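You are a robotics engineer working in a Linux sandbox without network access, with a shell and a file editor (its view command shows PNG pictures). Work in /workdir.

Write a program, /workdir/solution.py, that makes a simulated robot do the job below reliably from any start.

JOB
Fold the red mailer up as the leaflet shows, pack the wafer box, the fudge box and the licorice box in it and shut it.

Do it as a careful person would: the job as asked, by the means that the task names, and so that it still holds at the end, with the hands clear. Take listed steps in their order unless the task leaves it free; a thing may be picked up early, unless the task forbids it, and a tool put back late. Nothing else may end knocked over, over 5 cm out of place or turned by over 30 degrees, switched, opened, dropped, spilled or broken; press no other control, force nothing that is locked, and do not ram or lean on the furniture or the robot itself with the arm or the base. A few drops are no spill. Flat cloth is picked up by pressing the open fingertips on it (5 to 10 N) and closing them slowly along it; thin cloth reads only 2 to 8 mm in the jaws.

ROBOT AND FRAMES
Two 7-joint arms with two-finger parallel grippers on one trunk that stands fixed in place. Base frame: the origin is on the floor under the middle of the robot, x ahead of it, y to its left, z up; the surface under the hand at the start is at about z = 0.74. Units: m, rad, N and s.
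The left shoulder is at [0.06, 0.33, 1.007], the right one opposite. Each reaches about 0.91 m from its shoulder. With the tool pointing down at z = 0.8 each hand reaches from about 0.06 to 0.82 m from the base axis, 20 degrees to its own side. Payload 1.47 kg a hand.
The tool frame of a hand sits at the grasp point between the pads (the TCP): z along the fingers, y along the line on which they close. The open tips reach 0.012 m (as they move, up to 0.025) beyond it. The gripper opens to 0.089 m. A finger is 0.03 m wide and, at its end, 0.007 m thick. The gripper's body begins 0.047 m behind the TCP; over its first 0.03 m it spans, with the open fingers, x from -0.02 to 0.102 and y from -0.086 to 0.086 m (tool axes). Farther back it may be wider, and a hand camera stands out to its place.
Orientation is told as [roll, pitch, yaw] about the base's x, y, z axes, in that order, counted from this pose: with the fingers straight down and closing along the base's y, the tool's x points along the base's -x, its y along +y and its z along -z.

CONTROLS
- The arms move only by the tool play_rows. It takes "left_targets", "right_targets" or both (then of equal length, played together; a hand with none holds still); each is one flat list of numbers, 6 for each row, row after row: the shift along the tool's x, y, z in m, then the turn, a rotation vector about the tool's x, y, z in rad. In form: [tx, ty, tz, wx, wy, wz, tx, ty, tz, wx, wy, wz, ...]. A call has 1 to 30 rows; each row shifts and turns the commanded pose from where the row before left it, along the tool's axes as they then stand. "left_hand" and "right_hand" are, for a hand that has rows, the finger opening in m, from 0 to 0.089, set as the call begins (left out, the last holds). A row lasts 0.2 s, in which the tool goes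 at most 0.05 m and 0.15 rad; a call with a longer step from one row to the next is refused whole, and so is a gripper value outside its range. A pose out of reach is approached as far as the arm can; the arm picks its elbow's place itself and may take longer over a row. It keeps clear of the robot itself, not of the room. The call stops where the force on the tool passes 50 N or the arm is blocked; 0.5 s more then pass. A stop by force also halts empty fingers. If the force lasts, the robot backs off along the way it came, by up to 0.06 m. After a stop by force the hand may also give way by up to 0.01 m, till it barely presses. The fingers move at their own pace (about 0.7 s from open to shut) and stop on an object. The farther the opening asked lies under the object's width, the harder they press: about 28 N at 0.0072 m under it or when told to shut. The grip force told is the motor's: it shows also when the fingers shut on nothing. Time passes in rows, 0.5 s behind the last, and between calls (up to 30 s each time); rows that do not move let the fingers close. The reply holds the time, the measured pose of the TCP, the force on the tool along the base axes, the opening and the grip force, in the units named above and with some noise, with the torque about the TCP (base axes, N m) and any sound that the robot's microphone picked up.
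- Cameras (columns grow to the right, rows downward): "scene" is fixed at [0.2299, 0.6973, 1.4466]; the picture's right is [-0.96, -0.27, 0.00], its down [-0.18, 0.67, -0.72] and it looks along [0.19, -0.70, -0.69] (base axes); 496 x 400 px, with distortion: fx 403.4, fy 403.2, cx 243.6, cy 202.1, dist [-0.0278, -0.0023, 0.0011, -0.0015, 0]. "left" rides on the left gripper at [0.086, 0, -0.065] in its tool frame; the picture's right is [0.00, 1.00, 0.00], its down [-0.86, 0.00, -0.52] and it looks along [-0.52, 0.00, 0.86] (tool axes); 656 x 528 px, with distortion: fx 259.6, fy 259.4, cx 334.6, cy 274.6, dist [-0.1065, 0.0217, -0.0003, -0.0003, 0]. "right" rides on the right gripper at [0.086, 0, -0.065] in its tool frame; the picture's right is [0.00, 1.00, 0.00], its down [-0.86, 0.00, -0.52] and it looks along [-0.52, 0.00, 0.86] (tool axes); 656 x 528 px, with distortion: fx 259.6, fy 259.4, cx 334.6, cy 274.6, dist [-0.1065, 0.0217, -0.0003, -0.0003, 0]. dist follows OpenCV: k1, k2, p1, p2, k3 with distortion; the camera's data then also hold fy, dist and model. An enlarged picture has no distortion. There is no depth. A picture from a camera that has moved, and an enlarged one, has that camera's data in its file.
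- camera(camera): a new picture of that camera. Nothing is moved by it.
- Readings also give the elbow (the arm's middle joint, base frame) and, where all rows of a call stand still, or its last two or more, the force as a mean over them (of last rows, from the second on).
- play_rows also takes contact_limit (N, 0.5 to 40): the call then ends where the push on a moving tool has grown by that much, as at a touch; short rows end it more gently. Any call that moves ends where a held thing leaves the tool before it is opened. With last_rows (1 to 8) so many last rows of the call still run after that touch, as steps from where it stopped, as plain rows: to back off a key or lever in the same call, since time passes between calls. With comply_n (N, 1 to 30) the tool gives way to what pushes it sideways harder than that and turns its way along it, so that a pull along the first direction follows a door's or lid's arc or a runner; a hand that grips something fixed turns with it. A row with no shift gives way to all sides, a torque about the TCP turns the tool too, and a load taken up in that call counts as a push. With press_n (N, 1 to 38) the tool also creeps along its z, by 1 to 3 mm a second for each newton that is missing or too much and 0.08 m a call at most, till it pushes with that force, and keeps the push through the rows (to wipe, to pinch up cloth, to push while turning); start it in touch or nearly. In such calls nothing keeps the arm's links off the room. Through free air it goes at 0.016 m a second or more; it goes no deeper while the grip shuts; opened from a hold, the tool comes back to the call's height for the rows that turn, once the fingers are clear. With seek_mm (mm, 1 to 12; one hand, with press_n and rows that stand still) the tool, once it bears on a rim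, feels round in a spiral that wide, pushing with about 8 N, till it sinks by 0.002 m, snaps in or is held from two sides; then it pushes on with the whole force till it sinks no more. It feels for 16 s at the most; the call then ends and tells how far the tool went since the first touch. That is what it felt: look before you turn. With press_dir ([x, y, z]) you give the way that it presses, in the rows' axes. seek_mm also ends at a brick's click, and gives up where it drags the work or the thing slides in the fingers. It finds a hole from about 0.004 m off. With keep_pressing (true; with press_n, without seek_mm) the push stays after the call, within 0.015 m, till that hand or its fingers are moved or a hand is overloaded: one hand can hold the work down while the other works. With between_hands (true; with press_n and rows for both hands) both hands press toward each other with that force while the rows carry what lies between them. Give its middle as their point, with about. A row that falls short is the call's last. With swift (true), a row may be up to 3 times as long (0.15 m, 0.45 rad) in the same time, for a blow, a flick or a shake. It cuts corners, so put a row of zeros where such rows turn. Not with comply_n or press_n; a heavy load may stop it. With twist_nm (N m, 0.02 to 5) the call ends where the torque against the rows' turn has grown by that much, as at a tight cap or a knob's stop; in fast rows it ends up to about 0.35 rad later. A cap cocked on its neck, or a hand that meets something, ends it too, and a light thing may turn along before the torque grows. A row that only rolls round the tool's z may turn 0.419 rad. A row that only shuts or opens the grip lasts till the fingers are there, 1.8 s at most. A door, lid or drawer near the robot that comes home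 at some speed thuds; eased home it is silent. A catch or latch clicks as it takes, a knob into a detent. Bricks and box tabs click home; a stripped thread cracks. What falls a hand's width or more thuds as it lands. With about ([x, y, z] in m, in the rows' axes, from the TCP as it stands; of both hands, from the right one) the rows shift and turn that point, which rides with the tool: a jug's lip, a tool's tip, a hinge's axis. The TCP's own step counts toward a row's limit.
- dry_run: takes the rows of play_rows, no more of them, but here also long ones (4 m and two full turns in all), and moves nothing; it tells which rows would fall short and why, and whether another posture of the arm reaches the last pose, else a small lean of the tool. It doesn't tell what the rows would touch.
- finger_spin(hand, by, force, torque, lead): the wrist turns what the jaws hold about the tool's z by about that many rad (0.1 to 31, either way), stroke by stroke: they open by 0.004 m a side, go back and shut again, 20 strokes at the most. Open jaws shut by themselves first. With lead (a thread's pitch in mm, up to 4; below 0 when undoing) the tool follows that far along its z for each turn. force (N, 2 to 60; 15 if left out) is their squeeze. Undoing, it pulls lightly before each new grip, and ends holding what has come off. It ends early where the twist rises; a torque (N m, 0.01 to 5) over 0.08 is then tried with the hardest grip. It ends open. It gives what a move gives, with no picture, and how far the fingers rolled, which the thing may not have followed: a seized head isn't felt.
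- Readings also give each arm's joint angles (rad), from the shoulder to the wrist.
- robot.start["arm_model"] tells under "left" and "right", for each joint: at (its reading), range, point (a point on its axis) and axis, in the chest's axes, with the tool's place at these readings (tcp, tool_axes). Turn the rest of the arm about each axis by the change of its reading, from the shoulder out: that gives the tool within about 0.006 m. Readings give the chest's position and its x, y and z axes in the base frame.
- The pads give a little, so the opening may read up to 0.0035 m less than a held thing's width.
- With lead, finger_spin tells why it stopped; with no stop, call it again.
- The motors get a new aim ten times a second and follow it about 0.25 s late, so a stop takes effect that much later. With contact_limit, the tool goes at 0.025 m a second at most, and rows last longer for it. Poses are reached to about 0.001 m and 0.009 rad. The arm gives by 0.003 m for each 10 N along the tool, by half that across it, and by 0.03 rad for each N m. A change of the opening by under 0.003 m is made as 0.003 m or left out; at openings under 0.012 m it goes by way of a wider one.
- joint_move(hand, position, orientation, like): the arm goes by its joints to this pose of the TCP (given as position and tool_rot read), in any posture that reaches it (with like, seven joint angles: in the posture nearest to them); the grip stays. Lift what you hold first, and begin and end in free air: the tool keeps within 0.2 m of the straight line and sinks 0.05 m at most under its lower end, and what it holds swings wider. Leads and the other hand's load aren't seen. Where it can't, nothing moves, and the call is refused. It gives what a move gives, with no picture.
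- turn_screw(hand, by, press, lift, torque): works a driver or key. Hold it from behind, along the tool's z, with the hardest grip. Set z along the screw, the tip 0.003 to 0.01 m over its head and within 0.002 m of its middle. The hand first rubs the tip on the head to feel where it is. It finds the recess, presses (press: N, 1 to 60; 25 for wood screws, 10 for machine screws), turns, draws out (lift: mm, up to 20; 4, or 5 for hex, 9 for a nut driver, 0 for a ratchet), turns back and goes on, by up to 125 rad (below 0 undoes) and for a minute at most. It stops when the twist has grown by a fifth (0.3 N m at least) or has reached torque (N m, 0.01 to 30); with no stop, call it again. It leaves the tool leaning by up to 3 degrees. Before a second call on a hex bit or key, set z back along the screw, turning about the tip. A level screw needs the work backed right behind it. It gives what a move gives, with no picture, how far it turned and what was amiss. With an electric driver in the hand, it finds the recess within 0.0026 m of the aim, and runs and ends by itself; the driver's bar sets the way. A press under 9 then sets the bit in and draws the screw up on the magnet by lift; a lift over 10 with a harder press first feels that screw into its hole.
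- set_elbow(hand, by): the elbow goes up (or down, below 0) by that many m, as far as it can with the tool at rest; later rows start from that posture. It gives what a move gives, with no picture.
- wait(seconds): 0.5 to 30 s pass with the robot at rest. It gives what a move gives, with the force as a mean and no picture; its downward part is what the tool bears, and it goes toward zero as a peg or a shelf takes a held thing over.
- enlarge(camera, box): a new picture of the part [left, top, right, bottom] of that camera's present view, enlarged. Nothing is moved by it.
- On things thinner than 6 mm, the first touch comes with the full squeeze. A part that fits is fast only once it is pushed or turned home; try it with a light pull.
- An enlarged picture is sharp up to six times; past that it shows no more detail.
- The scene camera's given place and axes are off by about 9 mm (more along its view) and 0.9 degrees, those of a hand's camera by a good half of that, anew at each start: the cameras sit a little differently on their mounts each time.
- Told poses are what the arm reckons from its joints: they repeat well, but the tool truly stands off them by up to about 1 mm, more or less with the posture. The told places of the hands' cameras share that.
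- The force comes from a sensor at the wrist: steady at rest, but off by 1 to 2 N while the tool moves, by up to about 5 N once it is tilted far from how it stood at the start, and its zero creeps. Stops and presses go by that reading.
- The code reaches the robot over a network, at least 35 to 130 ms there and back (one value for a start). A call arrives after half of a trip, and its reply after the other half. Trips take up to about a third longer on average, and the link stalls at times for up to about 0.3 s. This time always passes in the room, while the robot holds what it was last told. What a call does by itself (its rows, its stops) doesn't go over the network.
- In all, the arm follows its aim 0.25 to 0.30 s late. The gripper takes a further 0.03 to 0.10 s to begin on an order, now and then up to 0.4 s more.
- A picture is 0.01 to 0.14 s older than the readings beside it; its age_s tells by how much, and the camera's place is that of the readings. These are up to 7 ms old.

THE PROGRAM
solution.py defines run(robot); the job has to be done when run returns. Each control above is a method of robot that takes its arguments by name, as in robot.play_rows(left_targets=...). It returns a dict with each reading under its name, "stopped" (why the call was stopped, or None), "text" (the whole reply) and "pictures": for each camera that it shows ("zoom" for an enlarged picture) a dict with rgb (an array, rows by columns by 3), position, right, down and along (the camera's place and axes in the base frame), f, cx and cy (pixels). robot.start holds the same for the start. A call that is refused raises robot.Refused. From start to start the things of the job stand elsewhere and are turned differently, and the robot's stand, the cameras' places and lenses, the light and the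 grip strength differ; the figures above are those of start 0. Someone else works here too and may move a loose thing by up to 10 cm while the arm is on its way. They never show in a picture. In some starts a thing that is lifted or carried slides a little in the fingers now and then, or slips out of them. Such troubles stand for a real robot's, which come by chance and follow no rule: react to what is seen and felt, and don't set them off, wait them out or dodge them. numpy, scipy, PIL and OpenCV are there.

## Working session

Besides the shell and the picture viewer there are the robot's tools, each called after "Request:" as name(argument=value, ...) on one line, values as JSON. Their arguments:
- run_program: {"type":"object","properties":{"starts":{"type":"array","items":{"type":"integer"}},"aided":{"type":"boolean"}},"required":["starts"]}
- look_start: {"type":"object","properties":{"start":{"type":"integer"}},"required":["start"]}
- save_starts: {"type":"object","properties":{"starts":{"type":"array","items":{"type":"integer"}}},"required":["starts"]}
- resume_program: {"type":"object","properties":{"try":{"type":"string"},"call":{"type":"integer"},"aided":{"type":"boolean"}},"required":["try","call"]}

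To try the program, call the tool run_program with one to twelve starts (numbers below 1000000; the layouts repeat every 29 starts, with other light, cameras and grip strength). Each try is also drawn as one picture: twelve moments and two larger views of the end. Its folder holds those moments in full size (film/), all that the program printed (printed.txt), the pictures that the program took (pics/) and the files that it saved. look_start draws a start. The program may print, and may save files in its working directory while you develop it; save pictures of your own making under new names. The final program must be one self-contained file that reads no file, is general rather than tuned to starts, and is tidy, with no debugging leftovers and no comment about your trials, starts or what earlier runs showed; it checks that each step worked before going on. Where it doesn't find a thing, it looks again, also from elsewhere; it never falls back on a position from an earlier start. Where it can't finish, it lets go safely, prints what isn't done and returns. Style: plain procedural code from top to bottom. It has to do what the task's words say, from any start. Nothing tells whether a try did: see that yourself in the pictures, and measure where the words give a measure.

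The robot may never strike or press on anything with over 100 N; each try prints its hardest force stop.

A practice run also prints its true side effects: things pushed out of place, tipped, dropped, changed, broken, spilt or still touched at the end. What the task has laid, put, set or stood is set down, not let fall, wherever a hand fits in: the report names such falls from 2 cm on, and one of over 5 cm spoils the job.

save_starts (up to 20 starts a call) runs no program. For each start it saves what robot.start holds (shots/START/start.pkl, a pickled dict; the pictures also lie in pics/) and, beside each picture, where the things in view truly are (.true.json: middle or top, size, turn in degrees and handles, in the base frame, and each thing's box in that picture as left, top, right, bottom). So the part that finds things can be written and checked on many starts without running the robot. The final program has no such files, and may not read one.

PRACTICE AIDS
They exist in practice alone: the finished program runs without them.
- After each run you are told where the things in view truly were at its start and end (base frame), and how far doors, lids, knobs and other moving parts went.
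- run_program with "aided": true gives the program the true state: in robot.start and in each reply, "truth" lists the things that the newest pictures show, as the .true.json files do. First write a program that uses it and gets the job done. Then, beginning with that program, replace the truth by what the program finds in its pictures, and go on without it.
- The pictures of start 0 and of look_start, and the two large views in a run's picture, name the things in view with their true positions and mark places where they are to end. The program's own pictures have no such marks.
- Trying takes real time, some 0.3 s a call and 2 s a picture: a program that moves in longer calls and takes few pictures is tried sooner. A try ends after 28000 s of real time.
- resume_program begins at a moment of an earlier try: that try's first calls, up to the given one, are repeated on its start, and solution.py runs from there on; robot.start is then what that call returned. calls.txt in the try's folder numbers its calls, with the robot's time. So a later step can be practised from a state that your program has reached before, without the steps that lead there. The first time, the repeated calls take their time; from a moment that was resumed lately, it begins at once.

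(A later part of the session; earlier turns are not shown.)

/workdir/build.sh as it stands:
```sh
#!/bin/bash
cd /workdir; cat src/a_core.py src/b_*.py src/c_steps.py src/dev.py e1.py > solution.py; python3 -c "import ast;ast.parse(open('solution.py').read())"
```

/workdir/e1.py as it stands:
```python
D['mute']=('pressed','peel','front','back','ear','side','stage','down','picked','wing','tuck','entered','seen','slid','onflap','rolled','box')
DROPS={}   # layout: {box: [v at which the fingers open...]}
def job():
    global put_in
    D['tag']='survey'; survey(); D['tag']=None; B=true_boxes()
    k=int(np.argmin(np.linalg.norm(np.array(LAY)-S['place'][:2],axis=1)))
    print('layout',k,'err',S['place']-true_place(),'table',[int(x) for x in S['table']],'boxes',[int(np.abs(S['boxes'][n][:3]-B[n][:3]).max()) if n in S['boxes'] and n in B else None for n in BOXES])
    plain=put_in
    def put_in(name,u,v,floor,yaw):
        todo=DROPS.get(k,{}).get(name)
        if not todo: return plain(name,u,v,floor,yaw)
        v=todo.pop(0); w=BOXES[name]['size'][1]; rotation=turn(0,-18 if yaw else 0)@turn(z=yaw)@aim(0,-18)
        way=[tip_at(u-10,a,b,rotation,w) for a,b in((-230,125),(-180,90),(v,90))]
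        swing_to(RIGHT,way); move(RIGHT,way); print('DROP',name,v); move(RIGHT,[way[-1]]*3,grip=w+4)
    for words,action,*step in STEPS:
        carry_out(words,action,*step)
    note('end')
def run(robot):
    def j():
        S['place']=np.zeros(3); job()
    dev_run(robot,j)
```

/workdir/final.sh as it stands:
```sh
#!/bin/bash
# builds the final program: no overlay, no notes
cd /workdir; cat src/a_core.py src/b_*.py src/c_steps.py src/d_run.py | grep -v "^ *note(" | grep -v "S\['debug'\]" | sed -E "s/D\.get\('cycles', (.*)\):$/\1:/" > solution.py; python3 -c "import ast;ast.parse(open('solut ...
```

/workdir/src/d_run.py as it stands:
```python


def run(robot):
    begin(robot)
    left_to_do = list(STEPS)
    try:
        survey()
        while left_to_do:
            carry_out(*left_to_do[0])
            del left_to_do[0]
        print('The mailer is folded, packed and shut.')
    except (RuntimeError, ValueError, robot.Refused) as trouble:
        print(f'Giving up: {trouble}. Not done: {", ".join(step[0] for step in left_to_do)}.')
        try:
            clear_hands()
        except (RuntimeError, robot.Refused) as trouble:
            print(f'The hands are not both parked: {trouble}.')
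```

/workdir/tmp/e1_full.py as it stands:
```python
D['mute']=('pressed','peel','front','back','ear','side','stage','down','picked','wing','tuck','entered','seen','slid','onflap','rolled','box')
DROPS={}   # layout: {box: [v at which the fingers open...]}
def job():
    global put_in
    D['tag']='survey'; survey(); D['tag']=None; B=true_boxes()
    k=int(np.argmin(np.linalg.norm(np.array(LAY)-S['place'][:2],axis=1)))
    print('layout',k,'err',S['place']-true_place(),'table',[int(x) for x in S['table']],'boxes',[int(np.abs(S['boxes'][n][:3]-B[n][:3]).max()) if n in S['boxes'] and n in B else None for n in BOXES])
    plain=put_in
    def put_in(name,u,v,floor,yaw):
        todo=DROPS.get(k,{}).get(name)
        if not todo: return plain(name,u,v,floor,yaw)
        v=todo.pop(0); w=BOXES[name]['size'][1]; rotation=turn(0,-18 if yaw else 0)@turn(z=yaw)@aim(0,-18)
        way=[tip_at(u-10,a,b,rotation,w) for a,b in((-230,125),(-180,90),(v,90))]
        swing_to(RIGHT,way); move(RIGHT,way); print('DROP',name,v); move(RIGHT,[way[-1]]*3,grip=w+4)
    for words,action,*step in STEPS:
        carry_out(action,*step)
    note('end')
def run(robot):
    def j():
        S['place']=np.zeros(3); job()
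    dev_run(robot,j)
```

Request:
run_program(starts=[1170,1201,1231,1261,1291])

```text
start 1170: the program ran to its end; ended at 1312 s after 745 calls; force stops 0; side effects: none; picture: runs/105_start1170/film.png
truly, at the start (base frame, m): red mailer middle [0.554, 0.108, 0.741], turned -127.0 degrees; wafer box middle [0.63, -0.309, 0.758], turned -138.0 degrees; red mailer inside top [0.557, 0.106, 0.743], turned -127.0 degrees; fudge box middle [0.568, -0.252, 0.759], turned -133.0 degrees; licorice box middle [0.505, -0.194, 0.758], turned -128.0 degrees; red mailer front wall middle [0.487, 0.158, 0.741], turned to 0.0 degrees (shut 90.0, open 0.0); red mailer right front ear middle [0.421, 0.066, 0.741], turned to -0.0 degrees (shut 90.0, open 0.0); treat board middle [0.568, -0.252, 0.744], turned -133.0 degrees; red mailer right outer wall middle [0.479, 0.008, 0.741], turned to -0.0 degrees (shut 90.0, open 0.0); red mailer right wall top middle [0.458, -0.02, 0.741], turned to -0.0 degrees (shut 90.0, open 0.0); red mailer left front ear middle [0.555, 0.247, 0.741], turned to -0.0 degrees (shut 90.0, open 0.0); red mailer right inner wall middle [0.438, -0.047, 0.741], turned to -0.0 degrees (shut 90.0, open 0.0); red mailer back wall middle [0.62, 0.059, 0.741], turned to -0.0 degrees (shut 90.0, open 0.0); red mailer right back ear middle [0.552, -0.031, 0.741], turned to 0.0 degrees (shut 90.0, open 0.0); red mailer left outer wall middle [0.628, 0.209, 0.741], turned to -0.0 degrees (shut 90.0, open 0.0); red mailer left wall top middle [0.649, 0.237, 0.741], turned to -0.0 degrees (shut 90.0, open 0.0)
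truly, at the end (base frame, m): red mailer left wall top middle [0.5, 0.266, 0.804], turned to 93.2 degrees (shut 90.0, open 0.0); red mailer left outer wall middle [0.5, 0.27, 0.773], turned to 89.6 degrees (shut 90.0, open 0.0); red mailer left lid wing middle [0.501, 0.256, 0.779], turned to 95.3 degrees (shut 90.0, open 0.0); red mailer left inner wall middle [0.5, 0.263, 0.773], turned to 86.2 degrees (shut 90.0, open 0.0); red mailer right wall top middle [0.494, 0.086, 0.804], turned to 91.5 degrees (shut 90.0, open 0.0); treat board middle [0.568, -0.252, 0.744], turned -133.0 degrees; red mailer right outer wall middle [0.494, 0.083, 0.773], turned to 89.6 degrees (shut 90.0, open 0.0); red mailer right inner wall middle [0.494, 0.09, 0.774], turned to 87.8 degrees (shut 90.0, open 0.0); red mailer right lid wing middle [0.496, 0.096, 0.779], turned to 94.8 degrees (shut 90.0, open 0.0); red mailer lid middle [0.498, 0.176, 0.802], turned to 91.4 degrees (shut 90.0, open 0.0); red mailer front wall middle [0.445, 0.178, 0.773], turned to 89.3 degrees (shut 90.0, open 0.0); red mailer back wall middle [0.548, 0.175, 0.773], turned to 91.1 degrees (shut 90.0, open 0.0)
truly, parts that move: red mailer front wall turns from 90 (shut) to 0 (open) degrees: 0 at the start, 0 to 147.9 on the way, 89.3 at the end; red mailer right front ear turns from 90 (shut) to 0 (open) degrees: -0 at the start, -32 to 164.6 on the way, 89.4 at the end; red mailer right outer wall turns from 90 (shut) to 0 (open) degrees: -0 at the start, -0 to 90.6 on the way, 89.6 at the end; red mailer right wall top turns from 90 (shut) to 0 (open) degrees: -0 at the start, -0.3 to 93.6 on the way, 91.5 at the end; red mailer left front ear turns from 90 (shut) to 0 (open) degrees: -0 at the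 start, -32 to 164.1 on the way, 89.4 at the end; red mailer right inner wall turns from 90 (shut) to 0 (open) degrees: -0 at the start, -0.4 to 138.7 on the way, 87.8 at the end; red mailer back wall turns from 90 (shut) to 0 (open) degrees: -0 at the start, -0 to 144.6 on the way, 91.1 at the end; red mailer right back ear turns from 90 (shut) to 0 (open) degrees: 0 at the start, -19.1 to 167.9 on the way, 89.5 at the end
The mailer is folded, packed and shut.

start 1201: the program ran to its end; ended at 1373 s after 811 calls; force stops 0; side effects: none; picture: runs/105_start1201/film.png
truly, at the start (base frame, m): red mailer middle [0.51, 0.028, 0.741], turned -26.0 degrees; wafer box middle [0.567, -0.412, 0.758], turned 166.0 degrees; red mailer inside top [0.511, 0.031, 0.743], turned -26.0 degrees; fudge box middle [0.58, -0.328, 0.759], turned 171.0 degrees; licorice box middle [0.593, -0.244, 0.758], turned 176.0 degrees; red mailer back wall middle [0.546, 0.102, 0.741], turned to -0.0 degrees (shut 90.0, open 0.0); red mailer left back ear middle [0.445, 0.151, 0.741], turned to 0.0 degrees (shut 90.0, open 0.0); red mailer lid middle [0.582, 0.175, 0.741], turned to -0.0 degrees (shut 90.0, open 0.0); red mailer left lid wing middle [0.488, 0.221, 0.741], turned to 0.0 degrees (shut 90.0, open 0.0); red mailer left outer wall middle [0.398, 0.083, 0.741], turned to -0.0 degrees (shut 90.0, open 0.0); red mailer right back ear middle [0.647, 0.051, 0.741], turned to 0.0 degrees (shut 90.0, open 0.0); red mailer left wall top middle [0.366, 0.098, 0.741], turned to 0.0 degrees (shut 90.0, open 0.0); red mailer front wall middle [0.473, -0.047, 0.741], turned to 0.0 degrees (shut 90.0, open 0.0); red mailer right lid wing middle [0.677,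 0.128, 0.741], turned to 0.0 degrees (shut 90.0, open 0.0); red mailer right outer wall middle [0.622, -0.028, 0.741], turned to -0.0 degrees (shut 90.0, open 0.0); red mailer tuck flap middle [0.617, 0.245, 0.741], turned to -0.0 degrees (shut 90.0, open 0.0)
truly, at the end (base frame, m): red mailer left wall top middle [0.495, 0.26, 0.804], turned to 93.3 degrees (shut 90.0, open 0.0); red mailer left outer wall middle [0.495, 0.264, 0.773], turned to 89.6 degrees (shut 90.0, open 0.0); red mailer right wall top middle [0.49, 0.08, 0.805], turned to 84.9 degrees (shut 90.0, open 0.0); red mailer left lid wing middle [0.496, 0.249, 0.779], turned to 96.9 degrees (shut 90.0, open 0.0); red mailer left inner wall middle [0.495, 0.257, 0.773], turned to 86.0 degrees (shut 90.0, open 0.0); red mailer right outer wall middle [0.49, 0.077, 0.773], turned to 89.6 degrees (shut 90.0, open 0.0); red mailer right inner wall middle [0.49, 0.084, 0.774], turned to 94.4 degrees (shut 90.0, open 0.0); red mailer right lid wing middle [0.492, 0.091, 0.779], turned to 97.9 degrees (shut 90.0, open 0.0); red mailer lid middle [0.493, 0.17, 0.802], turned to 91.4 degrees (shut 90.0, open 0.0); treat board middle [0.58, -0.328, 0.744], turned 171.0 degrees; red mailer front wall middle [0.441, 0.172, 0.773], turned to 89.3 degrees (shut 90.0, open 0.0)
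truly, parts that move: red mailer back wall turns from 90 (shut) to 0 (open) degrees: -0 at the start, -0 to 144.5 on the way, 91.1 at the end; red mailer left back ear turns from 90 (shut) to 0 (open) degrees: 0 at the start, -19 to 172 on the way, 89.4 at the end; red mailer lid turns from 90 (shut) to 0 (open) degrees: -0 at the start, -1.6 to 91.5 on the way, 91.4 at the end; red mailer left lid wing turns from 90 (shut) to 0 (open) degrees: 0 at the start, -2.9 to 167.3 on the way, 96.9 at the end; red mailer left outer wall turns from 90 (shut) to 0 (open) degrees: -0 at the start, -0 to 90.6 on the way, 89.6 at the end; red mailer right back ear turns from 90 (shut) to 0 (open) degrees: 0 at the start, -19 to 171.9 on the way, 89.4 at the end; red mailer left wall top turns from 90 (shut) to 0 (open) degrees: 0 at the start, -0.2 to 94.7 on the way, 93.3 at the end; red mailer front wall turns from 90 (shut) to 0 (open) degrees: 0 at the start, 0 to 147.9 on the way, 89.3 at the end
The mailer is folded, packed and shut.

start 1231: the program ran to its end; ended at 1264 s after 752 calls; force stops 0; side effects: none; picture: runs/105_start1231/film.png
truly, at the start (base frame, m): red mailer middle [0.44, 0.136, 0.741], turned -125.0 degrees; wafer box middle [0.385, -0.281, 0.758], turned 129.0 degrees; red mailer inside top [0.443, 0.134, 0.743], turned -125.0 degrees; fudge box middle [0.446, -0.222, 0.759], turned 134.0 degrees; licorice box middle [0.507, -0.162, 0.758], turned 139.0 degrees; red mailer front wall middle [0.372, 0.183, 0.741], turned to 0.0 degrees (shut 90.0, open 0.0); red mailer back wall middle [0.508, 0.089, 0.741], turned to -0.0 degrees (shut 90.0, open 0.0); red mailer left outer wall middle [0.511, 0.239, 0.741],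 turned to -0.0 degrees (shut 90.0, open 0.0); red mailer left front ear middle [0.437, 0.275, 0.741], turned to -0.0 degrees (shut 90.0, open 0.0); treat board middle [0.446, -0.222, 0.744], turned 134.0 degrees; red mailer left back ear middle [0.571, 0.182, 0.741], turned to 0.0 degrees (shut 90.0, open 0.0); red mailer right outer wall middle [0.369, 0.033, 0.741], turned to -0.0 degrees (shut 90.0, open 0.0); red mailer right front ear middle [0.309, 0.09, 0.741], turned to -0.0 degrees (shut 90.0, open 0.0); red mailer left wall top middle [0.531, 0.267, 0.741], turned to -0.0 degrees (shut 90.0, open 0.0); red mailer right back ear middle [0.443, -0.003, 0.741], turned to 0.0 degrees (shut 90.0, open 0.0); red mailer right wall top middle [0.349, 0.005, 0.741], turned to -0.0 degrees (shut 90.0, open 0.0)
truly, at the end (base frame, m): red mailer left wall top middle [0.506, 0.296, 0.804], turned to 90.5 degrees (shut 90.0, open 0.0); treat board middle [0.446, -0.222, 0.744], turned 134.0 degrees; red mailer left outer wall middle [0.506, 0.299, 0.773], turned to 89.6 degrees (shut 90.0, open 0.0); red mailer left lid wing middle [0.507, 0.285, 0.779], turned to 95.4 degrees (shut 90.0, open 0.0); red mailer left inner wall middle [0.506, 0.292, 0.774], turned to 88.8 degrees (shut 90.0, open 0.0); red mailer lid middle [0.504, 0.206, 0.802], turned to 91.4 degrees (shut 90.0, open 0.0); red mailer right wall top middle [0.501, 0.115, 0.804], turned to 92.1 degrees (shut 90.0, open 0.0); red mailer front wall middle [0.452, 0.207, 0.773], turned to 89.2 degrees (shut 90.0, open 0.0); red mailer tuck flap middle [0.455, 0.207, 0.772], turned to 88.2 degrees (shut 90.0, open 0.0); red mailer right outer wall middle [0.501, 0.112, 0.773], turned to 89.6 degrees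 (shut 90.0, open 0.0); red mailer back wall middle [0.554, 0.204, 0.773], turned to 91.1 degrees (shut 90.0, open 0.0); red mailer right inner wall middle [0.501, 0.119, 0.774], turned to 87.3 degrees (shut 90.0, open 0.0)
truly, parts that move: red mailer front wall turns from 90 (shut) to 0 (open) degrees: 0 at the start, 0 to 147.4 on the way, 89.2 at the end; red mailer back wall turns from 90 (shut) to 0 (open) degrees: -0 at the start, -0 to 145.9 on the way, 91.1 at the end; red mailer left outer wall turns from 90 (shut) to 0 (open) degrees: -0 at the start, -0 to 90.8 on the way, 89.6 at the end; red mailer left front ear turns from 90 (shut) to 0 (open) degrees: -0 at the start, -29.3 to 165 on the way, 89.4 at the end; red mailer left back ear turns from 90 (shut) to 0 (open) degrees: 0 at the start, -22.7 to 172 on the way, 89.9 at the end; red mailer right outer wall turns from 90 (shut) to 0 (open) degrees: -0 at the start, -0.1 to 90.6 on the way, 89.6 at the end; red mailer right front ear turns from 90 (shut) to 0 (open) degrees: -0 at the start, -29.3 to 165.6 on the way, 89.4 at the end; red mailer left wall top turns from 90 (shut) to 0 (open) degrees: -0 at the start, -0.2 to 91.6 on the way, 90.5 at the end
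The mailer is folded, packed and shut.

start 1261: the program ran to its end; ended at 1230 s after 724 calls; force stops 0; side effects: none; picture: runs/105_start1261/film.png
truly, at the start (base frame, m): red mailer middle [0.582, 0.086, 0.741], turned -60.0 degrees; wafer box middle [0.618, -0.328, 0.758], turned -171.0 degrees; red mailer inside top [0.586, 0.088, 0.743], turned -60.0 degrees; fudge box middle [0.597, -0.245, 0.759], turned -166.0 degrees; licorice box middle [0.577, -0.163, 0.758], turned -161.0 degrees; red mailer left front ear middle [0.455, 0.143, 0.741], turned to -0.0 degrees (shut 90.0, open 0.0); red mailer left outer wall middle [0.52, 0.195, 0.741], turned to -0.0 degrees (shut 90.0, open 0.0); red mailer left wall top middle [0.502, 0.225, 0.741], turned to -0.0 degrees (shut 90.0, open 0.0); red mailer front wall middle [0.511, 0.045, 0.741], turned to 0.0 degrees (shut 90.0, open 0.0); red mailer left inner wall middle [0.485, 0.254, 0.741], turned to -0.0 degrees (shut 90.0, open 0.0); red mailer left back ear middle [0.597, 0.225, 0.741], turned to 0.0 degrees (shut 90.0, open 0.0); treat board middle [0.597, -0.245, 0.744], turned -166.0 degrees; red mailer back wall middle [0.654, 0.128, 0.741], turned to -0.0 degrees (shut 90.0, open 0.0); red mailer right front ear middle [0.568, -0.052, 0.741], turned to -0.0 degrees (shut 90.0, open 0.0); red mailer left lid wing middle [0.672, 0.26, 0.741], turned to 0.0 degrees (shut 90.0, open 0.0); red mailer right outer wall middle [0.645, -0.022, 0.741], turned to -0.0 degrees (shut 90.0, open 0.0)
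truly, at the end (base frame, m): red mailer left wall top middle [0.476, 0.261, 0.804], turned to 92.7 degrees (shut 90.0, open 0.0); red mailer left outer wall middle [0.476, 0.265, 0.773], turned to 89.6 degrees (shut 90.0, open 0.0); red mailer left lid wing middle [0.478, 0.251, 0.779], turned to 95.5 degrees (shut 90.0, open 0.0); red mailer left inner wall middle [0.476, 0.257, 0.774], turned to 86.6 degrees (shut 90.0, open 0.0); red mailer right wall top middle [0.489, 0.081, 0.804], turned to 92.1 degrees (shut 90.0, open 0.0); red mailer right outer wall middle [0.489, 0.078, 0.773], turned to 89.6 degrees (shut 90.0, open 0.0); treat board middle [0.597, -0.245, 0.744], turned -166.0 degrees; red mailer right inner wall middle [0.488, 0.085, 0.774], turned to 87.3 degrees (shut 90.0, open 0.0); red mailer right lid wing middle [0.489, 0.093, 0.779], turned to 97.9 degrees (shut 90.0, open 0.0); red mailer lid middle [0.483, 0.171, 0.802], turned to 91.4 degrees (shut 90.0, open 0.0); red mailer front wall middle [0.431, 0.168, 0.773], turned to 89.3 degrees (shut 90.0, open 0.0); red mailer back wall middle [0.533, 0.175, 0.773], turned to 91.1 degrees (shut 90.0, open 0.0)
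truly, parts that move: red mailer left front ear turns from 90 (shut) to 0 (open) degrees: -0 at the start, -28.4 to 169.3 on the way, 89.5 at the end; red mailer left outer wall turns from 90 (shut) to 0 (open) degrees: -0 at the start, -0 to 90.7 on the way, 89.6 at the end; red mailer left wall top turns from 90 (shut) to 0 (open) degrees: -0 at the start, -0.2 to 94.9 on the way, 92.7 at the end; red mailer front wall turns from 90 (shut) to 0 (open) degrees: 0 at the start, 0 to 147.2 on the way, 89.3 at the end; red mailer left inner wall turns from 90 (shut) to 0 (open) degrees: -0 at the start, -0 to 138.3 on the way, 86.6 at the end; red mailer left back ear turns from 90 (shut) to 0 (open) degrees: 0 at the start, -7.1 to 170.8 on the way, 89.4 at the end; red mailer back wall turns from 90 (shut) to 0 (open) degrees: -0 at the start, -0 to 144.4 on the way, 91.1 at the end; red mailer right front ear turns from 90 (shut) to 0 (open) degrees: -0 at the start, -28.4 to 164.7 on the way, 90.6 at the end
The mailer is folded, packed and shut.

start 1291: the program ran to its end; ended at 1311 s after 775 calls; force stops 0; side effects: none; picture: runs/105_start1291/film.png
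truly, at the start (base frame, m): red mailer middle [0.502, 0.178, 0.741], turned -84.0 degrees; wafer box middle [0.707, -0.216, 0.758], turned -80.0 degrees; red mailer inside top [0.506, 0.179, 0.743], turned -84.0 degrees; fudge box middle [0.626, -0.238, 0.759], turned -75.0 degrees; licorice box middle [0.544, -0.261, 0.758], turned -70.0 degrees; red mailer left back ear middle [0.572, 0.299, 0.741], turned to 0.0 degrees (shut 90.0, open 0.0); red mailer left lid wing middle [0.655, 0.3, 0.741], turned to 0.0 degrees (shut 90.0, open 0.0); red mailer back wall middle [0.585, 0.187, 0.741], turned to -0.0 degrees (shut 90.0, open 0.0); red mailer left outer wall middle [0.489, 0.303, 0.741], turned to -0.0 degrees (shut 90.0, open 0.0); red mailer left wall top middle [0.486, 0.337, 0.741], turned to -0.0 degrees (shut 90.0, open 0.0); red mailer lid middle [0.666, 0.196, 0.741], turned to -0.0 degrees (shut 90.0, open 0.0); red mailer left inner wall middle [0.482, 0.371, 0.741], turned to -0.0 degrees (shut 90.0, open 0.0); red mailer left front ear middle [0.409, 0.282, 0.741], turned to -0.0 degrees (shut 90.0, open 0.0); red mailer tuck flap middle [0.743, 0.204, 0.741], turned to -0.0 degrees (shut 90.0, open 0.0); red mailer front wall middle [0.42, 0.17, 0.741], turned to 0.0 degrees (shut 90.0, open 0.0); red mailer right back ear middle [0.595, 0.075, 0.741], turned to 0.0 degrees (shut 90.0, open 0.0)
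truly, at the end (base frame, m): red mailer left wall top middle [0.504, 0.264, 0.804], turned to 93.3 degrees (shut 90.0, open 0.0); red mailer left outer wall middle [0.505, 0.267, 0.773], turned to 89.6 degrees (shut 90.0, open 0.0); red mailer left lid wing middle [0.505, 0.253, 0.779], turned to 97.0 degrees (shut 90.0, open 0.0); red mailer left inner wall middle [0.504, 0.26, 0.773], turned to 86.1 degrees (shut 90.0, open 0.0); red mailer right wall top middle [0.493, 0.084, 0.804], turned to 93.5 degrees (shut 90.0, open 0.0); red mailer right outer wall middle [0.492, 0.081, 0.773], turned to 89.6 degrees (shut 90.0, open 0.0); red mailer right inner wall middle [0.493, 0.088, 0.773], turned to 85.9 degrees (shut 90.0, open 0.0); red mailer lid middle [0.499, 0.174, 0.802], turned to 91.4 degrees (shut 90.0, open 0.0); treat board middle [0.626, -0.238, 0.744], turned -75.0 degrees; red mailer front wall middle [0.447, 0.177, 0.773], turned to 89.3 degrees (shut 90.0, open 0.0); red mailer back wall middle [0.549, 0.171, 0.773], turned to 91.1 degrees (shut 90.0, open 0.0)
truly, parts that move: red mailer left back ear turns from 90 (shut) to 0 (open) degrees: 0 at the start, -19.2 to 172 on the way, 89.4 at the end; red mailer left lid wing turns from 90 (shut) to 0 (open) degrees: 0 at the start, -3.7 to 169 on the way, 97 at the end; red mailer back wall turns from 90 (shut) to 0 (open) degrees: -0 at the start, -0 to 144.6 on the way, 91.1 at the end; red mailer left outer wall turns from 90 (shut) to 0 (open) degrees: -0 at the start, -0 to 90.6 on the way, 89.6 at the end; red mailer left wall top turns from 90 (shut) to 0 (open) degrees: -0 at the start, -0.2 to 94.8 on the way, 93.3 at the end; red mailer lid turns from 90 (shut) to 0 (open) degrees: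 -0 at the start, -0.8 to 91.5 on the way, 91.4 at the end; red mailer left inner wall turns from 90 (shut) to 0 (open) degrees: -0 at the start, -0 to 137.9 on the way, 86.1 at the end; red mailer left front ear turns from 90 (shut) to 0 (open) degrees: -0 at the start, -27.9 to 166.1 on the way, 89.4 at the end
The mailer is folded, packed and shut.
```

```bash
cd /workdir && cmp solution.py tmp/final_v4.py; python tmp/fin.py tmp/fin_v4a.png runs/105_start*
```

```text
(no output)
```

View /workdir/tmp/fin_v4a.png

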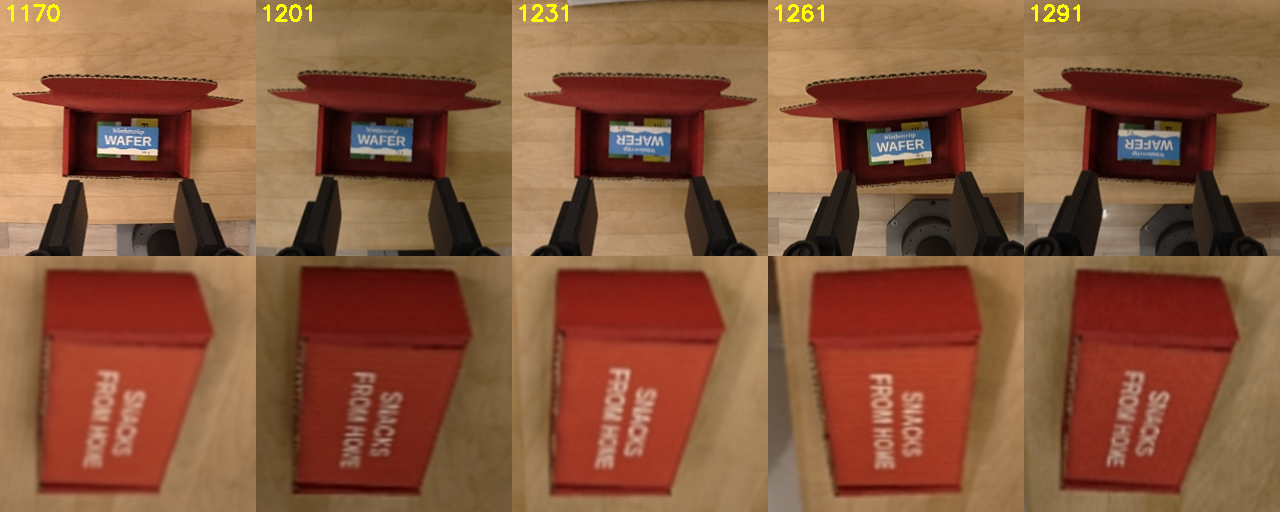

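Request:
run_program(starts=[1321,1352,1382,1412,1442])

```text
start 1321: the program ran to its end; ended at 1270 s after 734 calls; force stops 0; side effects: none; picture: runs/106_start1321/film.png
truly, at the start (base frame, m): red mailer middle [0.475, 0.156, 0.741], turned -79.0 degrees; wafer box middle [0.412, -0.133, 0.758], turned 69.0 degrees; red mailer inside top [0.479, 0.157, 0.743], turned -79.0 degrees; fudge box middle [0.494, -0.157, 0.759], turned 74.0 degrees; licorice box middle [0.575, -0.181, 0.758], turned 79.0 degrees; treat board middle [0.494, -0.157, 0.744], turned 74.0 degrees; red mailer back wall middle [0.557, 0.172, 0.741], turned to -0.0 degrees (shut 90.0, open 0.0); red mailer left outer wall middle [0.451, 0.278, 0.741], turned to -0.0 degrees (shut 90.0, open 0.0); red mailer left back ear middle [0.533, 0.282, 0.741], turned to 0.0 degrees (shut 90.0, open 0.0); red mailer front wall middle [0.394, 0.14, 0.741], turned to 0.0 degrees (shut 90.0, open 0.0); red mailer left wall top middle [0.444, 0.313, 0.741], turned to -0.0 degrees (shut 90.0, open 0.0); red mailer left front ear middle [0.373, 0.25, 0.741], turned to -0.0 degrees (shut 90.0, open 0.0); red mailer left inner wall middle [0.437, 0.346, 0.741], turned to -0.0 degrees (shut 90.0, open 0.0); red mailer lid middle [0.636, 0.188, 0.741], turned to -0.0 degrees (shut 90.0, open 0.0); red mailer left lid wing middle [0.616, 0.291, 0.741], turned to 0.0 degrees (shut 90.0, open 0.0); red mailer right back ear middle [0.577, 0.062, 0.741], turned to 0.0 degrees (shut 90.0, open 0.0)
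truly, at the end (base frame, m): red mailer left wall top middle [0.461, 0.294, 0.805], turned to 85.0 degrees (shut 90.0, open 0.0); treat board middle [0.493, -0.157, 0.744], turned 74.0 degrees; red mailer left outer wall middle [0.461, 0.297, 0.773], turned to 89.6 degrees (shut 90.0, open 0.0); red mailer left lid wing middle [0.464, 0.284, 0.779], turned to 95.4 degrees (shut 90.0, open 0.0); red mailer left inner wall middle [0.462, 0.29, 0.774], turned to 94.4 degrees (shut 90.0, open 0.0); red mailer lid middle [0.471, 0.204, 0.802], turned to 91.4 degrees (shut 90.0, open 0.0); red mailer right wall top middle [0.48, 0.115, 0.804], turned to 90.9 degrees (shut 90.0, open 0.0); red mailer front wall middle [0.419, 0.199, 0.773], turned to 89.3 degrees (shut 90.0, open 0.0); red mailer back wall middle [0.521, 0.21, 0.773], turned to 91.1 degrees (shut 90.0, open 0.0); red mailer right outer wall middle [0.48, 0.111, 0.773], turned to 89.6 degrees (shut 90.0, open 0.0); red mailer right inner wall middle [0.48, 0.118, 0.774], turned to 88.4 degrees (shut 90.0, open 0.0)
truly, parts that move: red mailer back wall turns from 90 (shut) to 0 (open) degrees: -0 at the start, -0 to 145.1 on the way, 91.1 at the end; red mailer left outer wall turns from 90 (shut) to 0 (open) degrees: -0 at the start, -0 to 90.6 on the way, 89.6 at the end; red mailer left back ear turns from 90 (shut) to 0 (open) degrees: 0 at the start, -20.4 to 172 on the way, 89.4 at the end; red mailer front wall turns from 90 (shut) to 0 (open) degrees: 0 at the start, 0 to 146.9 on the way, 89.3 at the end; red mailer left wall top turns from 90 (shut) to 0 (open) degrees: -0 at the start, -0.2 to 85.9 on the way, 85 at the end; red mailer left front ear turns from 90 (shut) to 0 (open) degrees: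 -0 at the start, -27.9 to 166.5 on the way, 89.4 at the end; red mailer left inner wall turns from 90 (shut) to 0 (open) degrees: -0 at the start, -0 to 140.2 on the way, 94.4 at the end; red mailer lid turns from 90 (shut) to 0 (open) degrees: -0 at the start, -1 to 91.5 on the way, 91.4 at the end
The mailer is folded, packed and shut.

start 1352: the program ran to its end; ended at 1238 s after 750 calls; force stops 0; side effects: none; picture: runs/106_start1352/film.png
truly, at the start (base frame, m): red mailer middle [0.448, 0.173, 0.741], turned -52.0 degrees; wafer box middle [0.396, -0.206, 0.758], turned 106.0 degrees; red mailer inside top [0.451, 0.175, 0.743], turned -52.0 degrees; fudge box middle [0.475, -0.177, 0.759], turned 111.0 degrees; licorice box middle [0.555, -0.147, 0.758], turned 116.0 degrees; treat board middle [0.475, -0.177, 0.744], turned 111.0 degrees; red mailer left outer wall middle [0.371, 0.272, 0.741], turned to -0.0 degrees (shut 90.0, open 0.0); red mailer front wall middle [0.383, 0.122, 0.741], turned to 0.0 degrees (shut 90.0, open 0.0); red mailer left front ear middle [0.315, 0.212, 0.741], turned to -0.0 degrees (shut 90.0, open 0.0); red mailer back wall middle [0.514, 0.224, 0.741], turned to -0.0 degrees (shut 90.0, open 0.0); red mailer left back ear middle [0.443, 0.312, 0.741], turned to 0.0 degrees (shut 90.0, open 0.0); red mailer left wall top middle [0.35, 0.299, 0.741], turned to -0.0 degrees (shut 90.0, open 0.0); red mailer left inner wall middle [0.329, 0.326, 0.741], turned to 0.0 degrees (shut 90.0, open 0.0); red mailer right inner wall middle [0.567, 0.02, 0.741], turned to -0.0 degrees (shut 90.0, open 0.0); red mailer right outer wall middle [0.525, 0.074, 0.741], turned to -0.0 degrees (shut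 90.0, open 0.0); red mailer lid middle [0.578, 0.274, 0.741], turned to -0.0 degrees (shut 90.0, open 0.0)
truly, at the end (base frame, m): red mailer left wall top middle [0.5, 0.274, 0.805], turned to 79.9 degrees (shut 90.0, open 0.0); treat board middle [0.475, -0.177, 0.744], turned 111.0 degrees; red mailer left outer wall middle [0.501, 0.277, 0.773], turned to 89.6 degrees (shut 90.0, open 0.0); red mailer left inner wall middle [0.5, 0.27, 0.775], turned to 99.4 degrees (shut 90.0, open 0.0); red mailer right wall top middle [0.471, 0.096, 0.804], turned to 93.4 degrees (shut 90.0, open 0.0); red mailer lid middle [0.486, 0.185, 0.802], turned to 91.4 degrees (shut 90.0, open 0.0); red mailer right outer wall middle [0.47, 0.093, 0.773], turned to 89.6 degrees (shut 90.0, open 0.0); red mailer right lid wing middle [0.474, 0.105, 0.779], turned to 93.5 degrees (shut 90.0, open 0.0); red mailer right inner wall middle [0.471, 0.1, 0.773], turned to 86.0 degrees (shut 90.0, open 0.0); red mailer front wall middle [0.434, 0.194, 0.773], turned to 89.3 degrees (shut 90.0, open 0.0); red mailer tuck flap middle [0.437, 0.193, 0.772], turned to 88.1 degrees (shut 90.0, open 0.0); red mailer back wall middle [0.536, 0.177, 0.773], turned to 91.1 degrees (shut 90.0, open 0.0)
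truly, parts that move: red mailer left outer wall turns from 90 (shut) to 0 (open) degrees: -0 at the start, -0 to 90.6 on the way, 89.6 at the end; red mailer front wall turns from 90 (shut) to 0 (open) degrees: 0 at the start, 0 to 147.6 on the way, 89.3 at the end; red mailer left front ear turns from 90 (shut) to 0 (open) degrees: -0 at the start, -30.5 to 167.6 on the way, 89.5 at the end; red mailer back wall turns from 90 (shut) to 0 (open) degrees: -0 at the start, -0 to 144.9 on the way, 91.1 at the end; red mailer left back ear turns from 90 (shut) to 0 (open) degrees: 0 at the start, -8 to 172 on the way, 89.5 at the end; red mailer left wall top turns from 90 (shut) to 0 (open) degrees: -0 at the start, -0.1 to 80.9 on the way, 79.9 at the end; red mailer left inner wall turns from 90 (shut) to 0 (open) degrees: 0 at the start, 0 to 140.4 on the way, 99.4 at the end; red mailer right inner wall turns from 90 (shut) to 0 (open) degrees: -0 at the start, -0.4 to 137.3 on the way, 86 at the end
The mailer is folded, packed and shut.

start 1382: the program ran to its end; ended at 1267 s after 745 calls; force stops 0; side effects: none; picture: runs/106_start1382/film.png
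truly, at the start (base frame, m): red mailer middle [0.354, 0.152, 0.741], turned -110.0 degrees; wafer box middle [0.569, -0.174, 0.758], turned -101.0 degrees; red mailer inside top [0.357, 0.151, 0.743], turned -110.0 degrees; fudge box middle [0.485, -0.165, 0.759], turned -96.0 degrees; licorice box middle [0.4, -0.155, 0.758], turned -91.0 degrees; red mailer back wall middle [0.432, 0.123, 0.741], turned to -0.0 degrees (shut 90.0, open 0.0); red mailer left back ear middle [0.469, 0.23, 0.741], turned to 0.0 degrees (shut 90.0, open 0.0); treat board middle [0.485, -0.165, 0.744], turned -96.0 degrees; red mailer left outer wall middle [0.397, 0.269, 0.741], turned to -0.0 degrees (shut 90.0, open 0.0); red mailer lid middle [0.508, 0.095, 0.741], turned to -0.0 degrees (shut 90.0, open 0.0); red mailer left lid wing middle [0.544, 0.194, 0.741], turned to 0.0 degrees (shut 90.0, open 0.0); red mailer left wall top middle [0.409, 0.302, 0.741], turned to -0.0 degrees (shut 90.0, open 0.0); red mailer front wall middle [0.276, 0.181, 0.741], turned to 0.0 degrees (shut 90.0, open 0.0); red mailer right back ear middle [0.391, 0.018, 0.741], turned to 0.0 degrees (shut 90.0, open 0.0); red mailer left front ear middle [0.316, 0.286, 0.741], turned to -0.0 degrees (shut 90.0, open 0.0); red mailer left inner wall middle [0.42, 0.334, 0.741], turned to -0.0 degrees (shut 90.0, open 0.0)
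truly, at the end (base frame, m): red mailer left wall top middle [0.52, 0.279, 0.804], turned to 92.3 degrees (shut 90.0, open 0.0); treat board middle [0.485, -0.165, 0.744], turned -96.0 degrees; red mailer left outer wall middle [0.52, 0.282, 0.773], turned to 89.6 degrees (shut 90.0, open 0.0); red mailer left lid wing middle [0.521, 0.269, 0.779], turned to 94.9 degrees (shut 90.0, open 0.0); red mailer left inner wall middle [0.519, 0.275, 0.774], turned to 87.0 degrees (shut 90.0, open 0.0); red mailer right wall top middle [0.506, 0.099, 0.805], turned to 82.6 degrees (shut 90.0, open 0.0); red mailer lid middle [0.513, 0.189, 0.802], turned to 91.4 degrees (shut 90.0, open 0.0); red mailer right outer wall middle [0.506, 0.096, 0.773], turned to 89.6 degrees (shut 90.0, open 0.0); red mailer front wall middle [0.461, 0.193, 0.773], turned to 89.3 degrees (shut 90.0, open 0.0); red mailer right inner wall middle [0.506, 0.103, 0.775], turned to 96.7 degrees (shut 90.0, open 0.0); red mailer back wall middle [0.564, 0.185, 0.773], turned to 91.1 degrees (shut 90.0, open 0.0)
truly, parts that move: red mailer back wall turns from 90 (shut) to 0 (open) degrees: -0 at the start, -0 to 146.1 on the way, 91.1 at the end; red mailer left back ear turns from 90 (shut) to 0 (open) degrees: 0 at the start, -9.8 to 172 on the way, 89.4 at the end; red mailer left outer wall turns from 90 (shut) to 0 (open) degrees: -0 at the start, -0 to 91.7 on the way, 89.6 at the end; red mailer lid turns from 90 (shut) to 0 (open) degrees: -0 at the start, -1.6 to 91.5 on the way, 91.4 at the end; red mailer left lid wing turns from 90 (shut) to 0 (open) degrees: 0 at the start, -3 to 165.4 on the way, 94.9 at the end; red mailer left wall top turns from 90 (shut) to 0 (open) degrees: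 -0 at the start, -0.2 to 93.4 on the way, 92.3 at the end; red mailer front wall turns from 90 (shut) to 0 (open) degrees: 0 at the start, 0 to 147.3 on the way, 89.3 at the end; red mailer right back ear turns from 90 (shut) to 0 (open) degrees: 0 at the start, -23.2 to 169.4 on the way, 89.5 at the end
Trouble while trying to pack the fudge box: the fingers were stopped on their way round the fudge box.
The mailer is folded, packed and shut.

start 1412: the program ran to its end; ended at 1290 s after 776 calls; force stops 0; side effects: none; picture: runs/106_start1412/film.png
truly, at the start (base frame, m): red mailer middle [0.392, 0.153, 0.741], turned -77.0 degrees; wafer box middle [0.333, -0.378, 0.758], turned 145.0 degrees; red mailer inside top [0.396, 0.154, 0.743], turned -77.0 degrees; fudge box middle [0.376, -0.304, 0.759], turned 150.0 degrees; licorice box middle [0.418, -0.231, 0.758], turned 155.0 degrees; red mailer right back ear middle [0.496, 0.061, 0.741], turned to 0.0 degrees (shut 90.0, open 0.0); red mailer right outer wall middle [0.419, 0.031, 0.741], turned to -0.0 degrees (shut 90.0, open 0.0); red mailer right wall top middle [0.427, -0.003, 0.741], turned to -0.0 degrees (shut 90.0, open 0.0); red mailer back wall middle [0.473, 0.171, 0.741], turned to -0.0 degrees (shut 90.0, open 0.0); red mailer right inner wall middle [0.434, -0.036, 0.741], turned to -0.0 degrees (shut 90.0, open 0.0); red mailer right lid wing middle [0.575, 0.087, 0.741], turned to 0.0 degrees (shut 90.0, open 0.0); red mailer right front ear middle [0.337, 0.025, 0.741], turned to -0.0 degrees (shut 90.0, open 0.0); red mailer lid middle [0.552, 0.189, 0.741], turned to -0.0 degrees (shut 90.0, open 0.0); red mailer front wall middle [0.311, 0.135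, 0.741], turned to 0.0 degrees (shut 90.0, open 0.0); red mailer left back ear middle [0.446, 0.281, 0.741], turned to 0.0 degrees (shut 90.0, open 0.0); red mailer tuck flap middle [0.628, 0.207, 0.741], turned to -0.0 degrees (shut 90.0, open 0.0)
truly, at the end (base frame, m): red mailer left wall top middle [0.498, 0.263, 0.804], turned to 93.1 degrees (shut 90.0, open 0.0); red mailer left outer wall middle [0.498, 0.267, 0.773], turned to 89.6 degrees (shut 90.0, open 0.0); red mailer left lid wing middle [0.499, 0.252, 0.779], turned to 97.6 degrees (shut 90.0, open 0.0); red mailer left inner wall middle [0.498, 0.259, 0.773], turned to 86.2 degrees (shut 90.0, open 0.0); red mailer right wall top middle [0.498, 0.083, 0.804], turned to 93.1 degrees (shut 90.0, open 0.0); treat board middle [0.376, -0.304, 0.744], turned 150.0 degrees; red mailer right outer wall middle [0.498, 0.079, 0.773], turned to 89.6 degrees (shut 90.0, open 0.0); red mailer right inner wall middle [0.498, 0.087, 0.773], turned to 86.3 degrees (shut 90.0, open 0.0); red mailer lid middle [0.498, 0.173, 0.802], turned to 91.4 degrees (shut 90.0, open 0.0); red mailer front wall middle [0.446, 0.173, 0.773], turned to 89.3 degrees (shut 90.0, open 0.0); red mailer tuck flap middle [0.449, 0.173, 0.772], turned to 88.2 degrees (shut 90.0, open 0.0); red mailer back wall middle [0.548, 0.173, 0.773], turned to 91.1 degrees (shut 90.0, open 0.0)
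truly, parts that move: red mailer right back ear turns from 90 (shut) to 0 (open) degrees: 0 at the start, -21.1 to 172 on the way, 89.5 at the end; red mailer right outer wall turns from 90 (shut) to 0 (open) degrees: -0 at the start, -0 to 90.6 on the way, 89.6 at the end; red mailer right wall top turns from 90 (shut) to 0 (open) degrees: -0 at the start, -0.4 to 94 on the way, 93.1 at the end; red mailer back wall turns from 90 (shut) to 0 (open) degrees: -0 at the start, -0 to 145.4 on the way, 91.1 at the end; red mailer right inner wall turns from 90 (shut) to 0 (open) degrees: -0 at the start, -0.4 to 139.7 on the way, 86.3 at the end; red mailer right lid wing turns from 90 (shut) to 0 (open) degrees: 0 at the start, -2.7 to 168.2 on the way, 96.5 at the end; red mailer right front ear turns from 90 (shut) to 0 (open) degrees: -0 at the start, -33.6 to 168.6 on the way, 91 at the end; red mailer lid turns from 90 (shut) to 0 (open) degrees: -0 at the start, -1.4 to 91.5 on the way, 91.4 at the end
The mailer is folded, packed and shut.

start 1442: the program ran to its end; ended at 1332 s after 757 calls; force stops 0; side effects: none; picture: runs/106_start1442/film.png
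truly, at the start (base frame, m): red mailer middle [0.356, 0.216, 0.741], turned -83.0 degrees; wafer box middle [0.407, -0.263, 0.758], turned 130.0 degrees; red mailer inside top [0.36, 0.216, 0.743], turned -83.0 degrees; fudge box middle [0.467, -0.203, 0.759], turned 135.0 degrees; licorice box middle [0.527, -0.142, 0.758], turned 140.0 degrees; treat board middle [0.467, -0.203, 0.744], turned 135.0 degrees; red mailer back wall middle [0.439, 0.225, 0.741], turned to -0.0 degrees (shut 90.0, open 0.0); red mailer left back ear middle [0.424, 0.337, 0.741], turned to 0.0 degrees (shut 90.0, open 0.0); red mailer lid middle [0.519, 0.235, 0.741], turned to -0.0 degrees (shut 90.0, open 0.0); red mailer right back ear middle [0.45, 0.113, 0.741], turned to 0.0 degrees (shut 90.0, open 0.0); red mailer left outer wall middle [0.342, 0.34, 0.741], turned to -0.0 degrees (shut 90.0, open 0.0); red mailer front wall middle [0.274, 0.207, 0.741], turned to 0.0 degrees (shut 90.0, open 0.0); red mailer right outer wall middle [0.37, 0.092, 0.741], turned to -0.0 degrees (shut 90.0, open 0.0); red mailer left lid wing middle [0.507, 0.339, 0.741], turned to 0.0 degrees (shut 90.0, open 0.0); red mailer right lid wing middle [0.531, 0.13, 0.741], turned to 0.0 degrees (shut 90.0, open 0.0); red mailer left wall top middle [0.338, 0.375, 0.741], turned to -0.0 degrees (shut 90.0, open 0.0)
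truly, at the end (base frame, m): red mailer left wall top middle [0.481, 0.285, 0.804], turned to 92.8 degrees (shut 90.0, open 0.0); treat board middle [0.467, -0.203, 0.744], turned 135.0 degrees; red mailer left outer wall middle [0.482, 0.288, 0.773], turned to 89.6 degrees (shut 90.0, open 0.0); red mailer left lid wing middle [0.481, 0.275, 0.779], turned to 93.1 degrees (shut 90.0, open 0.0); red mailer left inner wall middle [0.481, 0.281, 0.774], turned to 86.5 degrees (shut 90.0, open 0.0); red mailer right wall top middle [0.455, 0.106, 0.804], turned to 90.6 degrees (shut 90.0, open 0.0); red mailer lid middle [0.468, 0.196, 0.802], turned to 91.4 degrees (shut 90.0, open 0.0); red mailer front wall middle [0.417, 0.203, 0.773], turned to 89.3 degrees (shut 90.0, open 0.0); red mailer tuck flap middle [0.42, 0.203, 0.772], turned to 88.2 degrees (shut 90.0, open 0.0); red mailer right outer wall middle [0.454, 0.103, 0.773], turned to 89.6 degrees (shut 90.0, open 0.0); red mailer right inner wall middle [0.455, 0.11, 0.774], turned to 88.8 degrees (shut 90.0, open 0.0); red mailer back wall middle [0.518, 0.188, 0.773], turned to 91.1 degrees (shut 90.0, open 0.0)
truly, parts that move: red mailer back wall turns from 90 (shut) to 0 (open) degrees: -0 at the start, -0 to 145.6 on the way, 91.1 at the end; red mailer left back ear turns from 90 (shut) to 0 (open) degrees: 0 at the start, -21.9 to 172 on the way, 89.4 at the end; red mailer lid turns from 90 (shut) to 0 (open) degrees: -0 at the start, -2 to 91.5 on the way, 91.4 at the end; red mailer right back ear turns from 90 (shut) to 0 (open) degrees: 0 at the start, -21.9 to 172 on the way, 89.5 at the end; red mailer left outer wall turns from 90 (shut) to 0 (open) degrees: -0 at the start, -0 to 90.5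 on the way, 89.6 at the end; red mailer front wall turns from 90 (shut) to 0 (open) degrees: 0 at the start, 0 to 147.6 on the way, 89.3 at the end; red mailer right outer wall turns from 90 (shut) to 0 (open) degrees: -0 at the start, -0.1 to 90.6 on the way, 89.6 at the end; red mailer left lid wing turns from 90 (shut) to 0 (open) degrees: 0 at the start, -2.3 to 164.2 on the way, 93.1 at the end
The mailer is folded, packed and shut.
```

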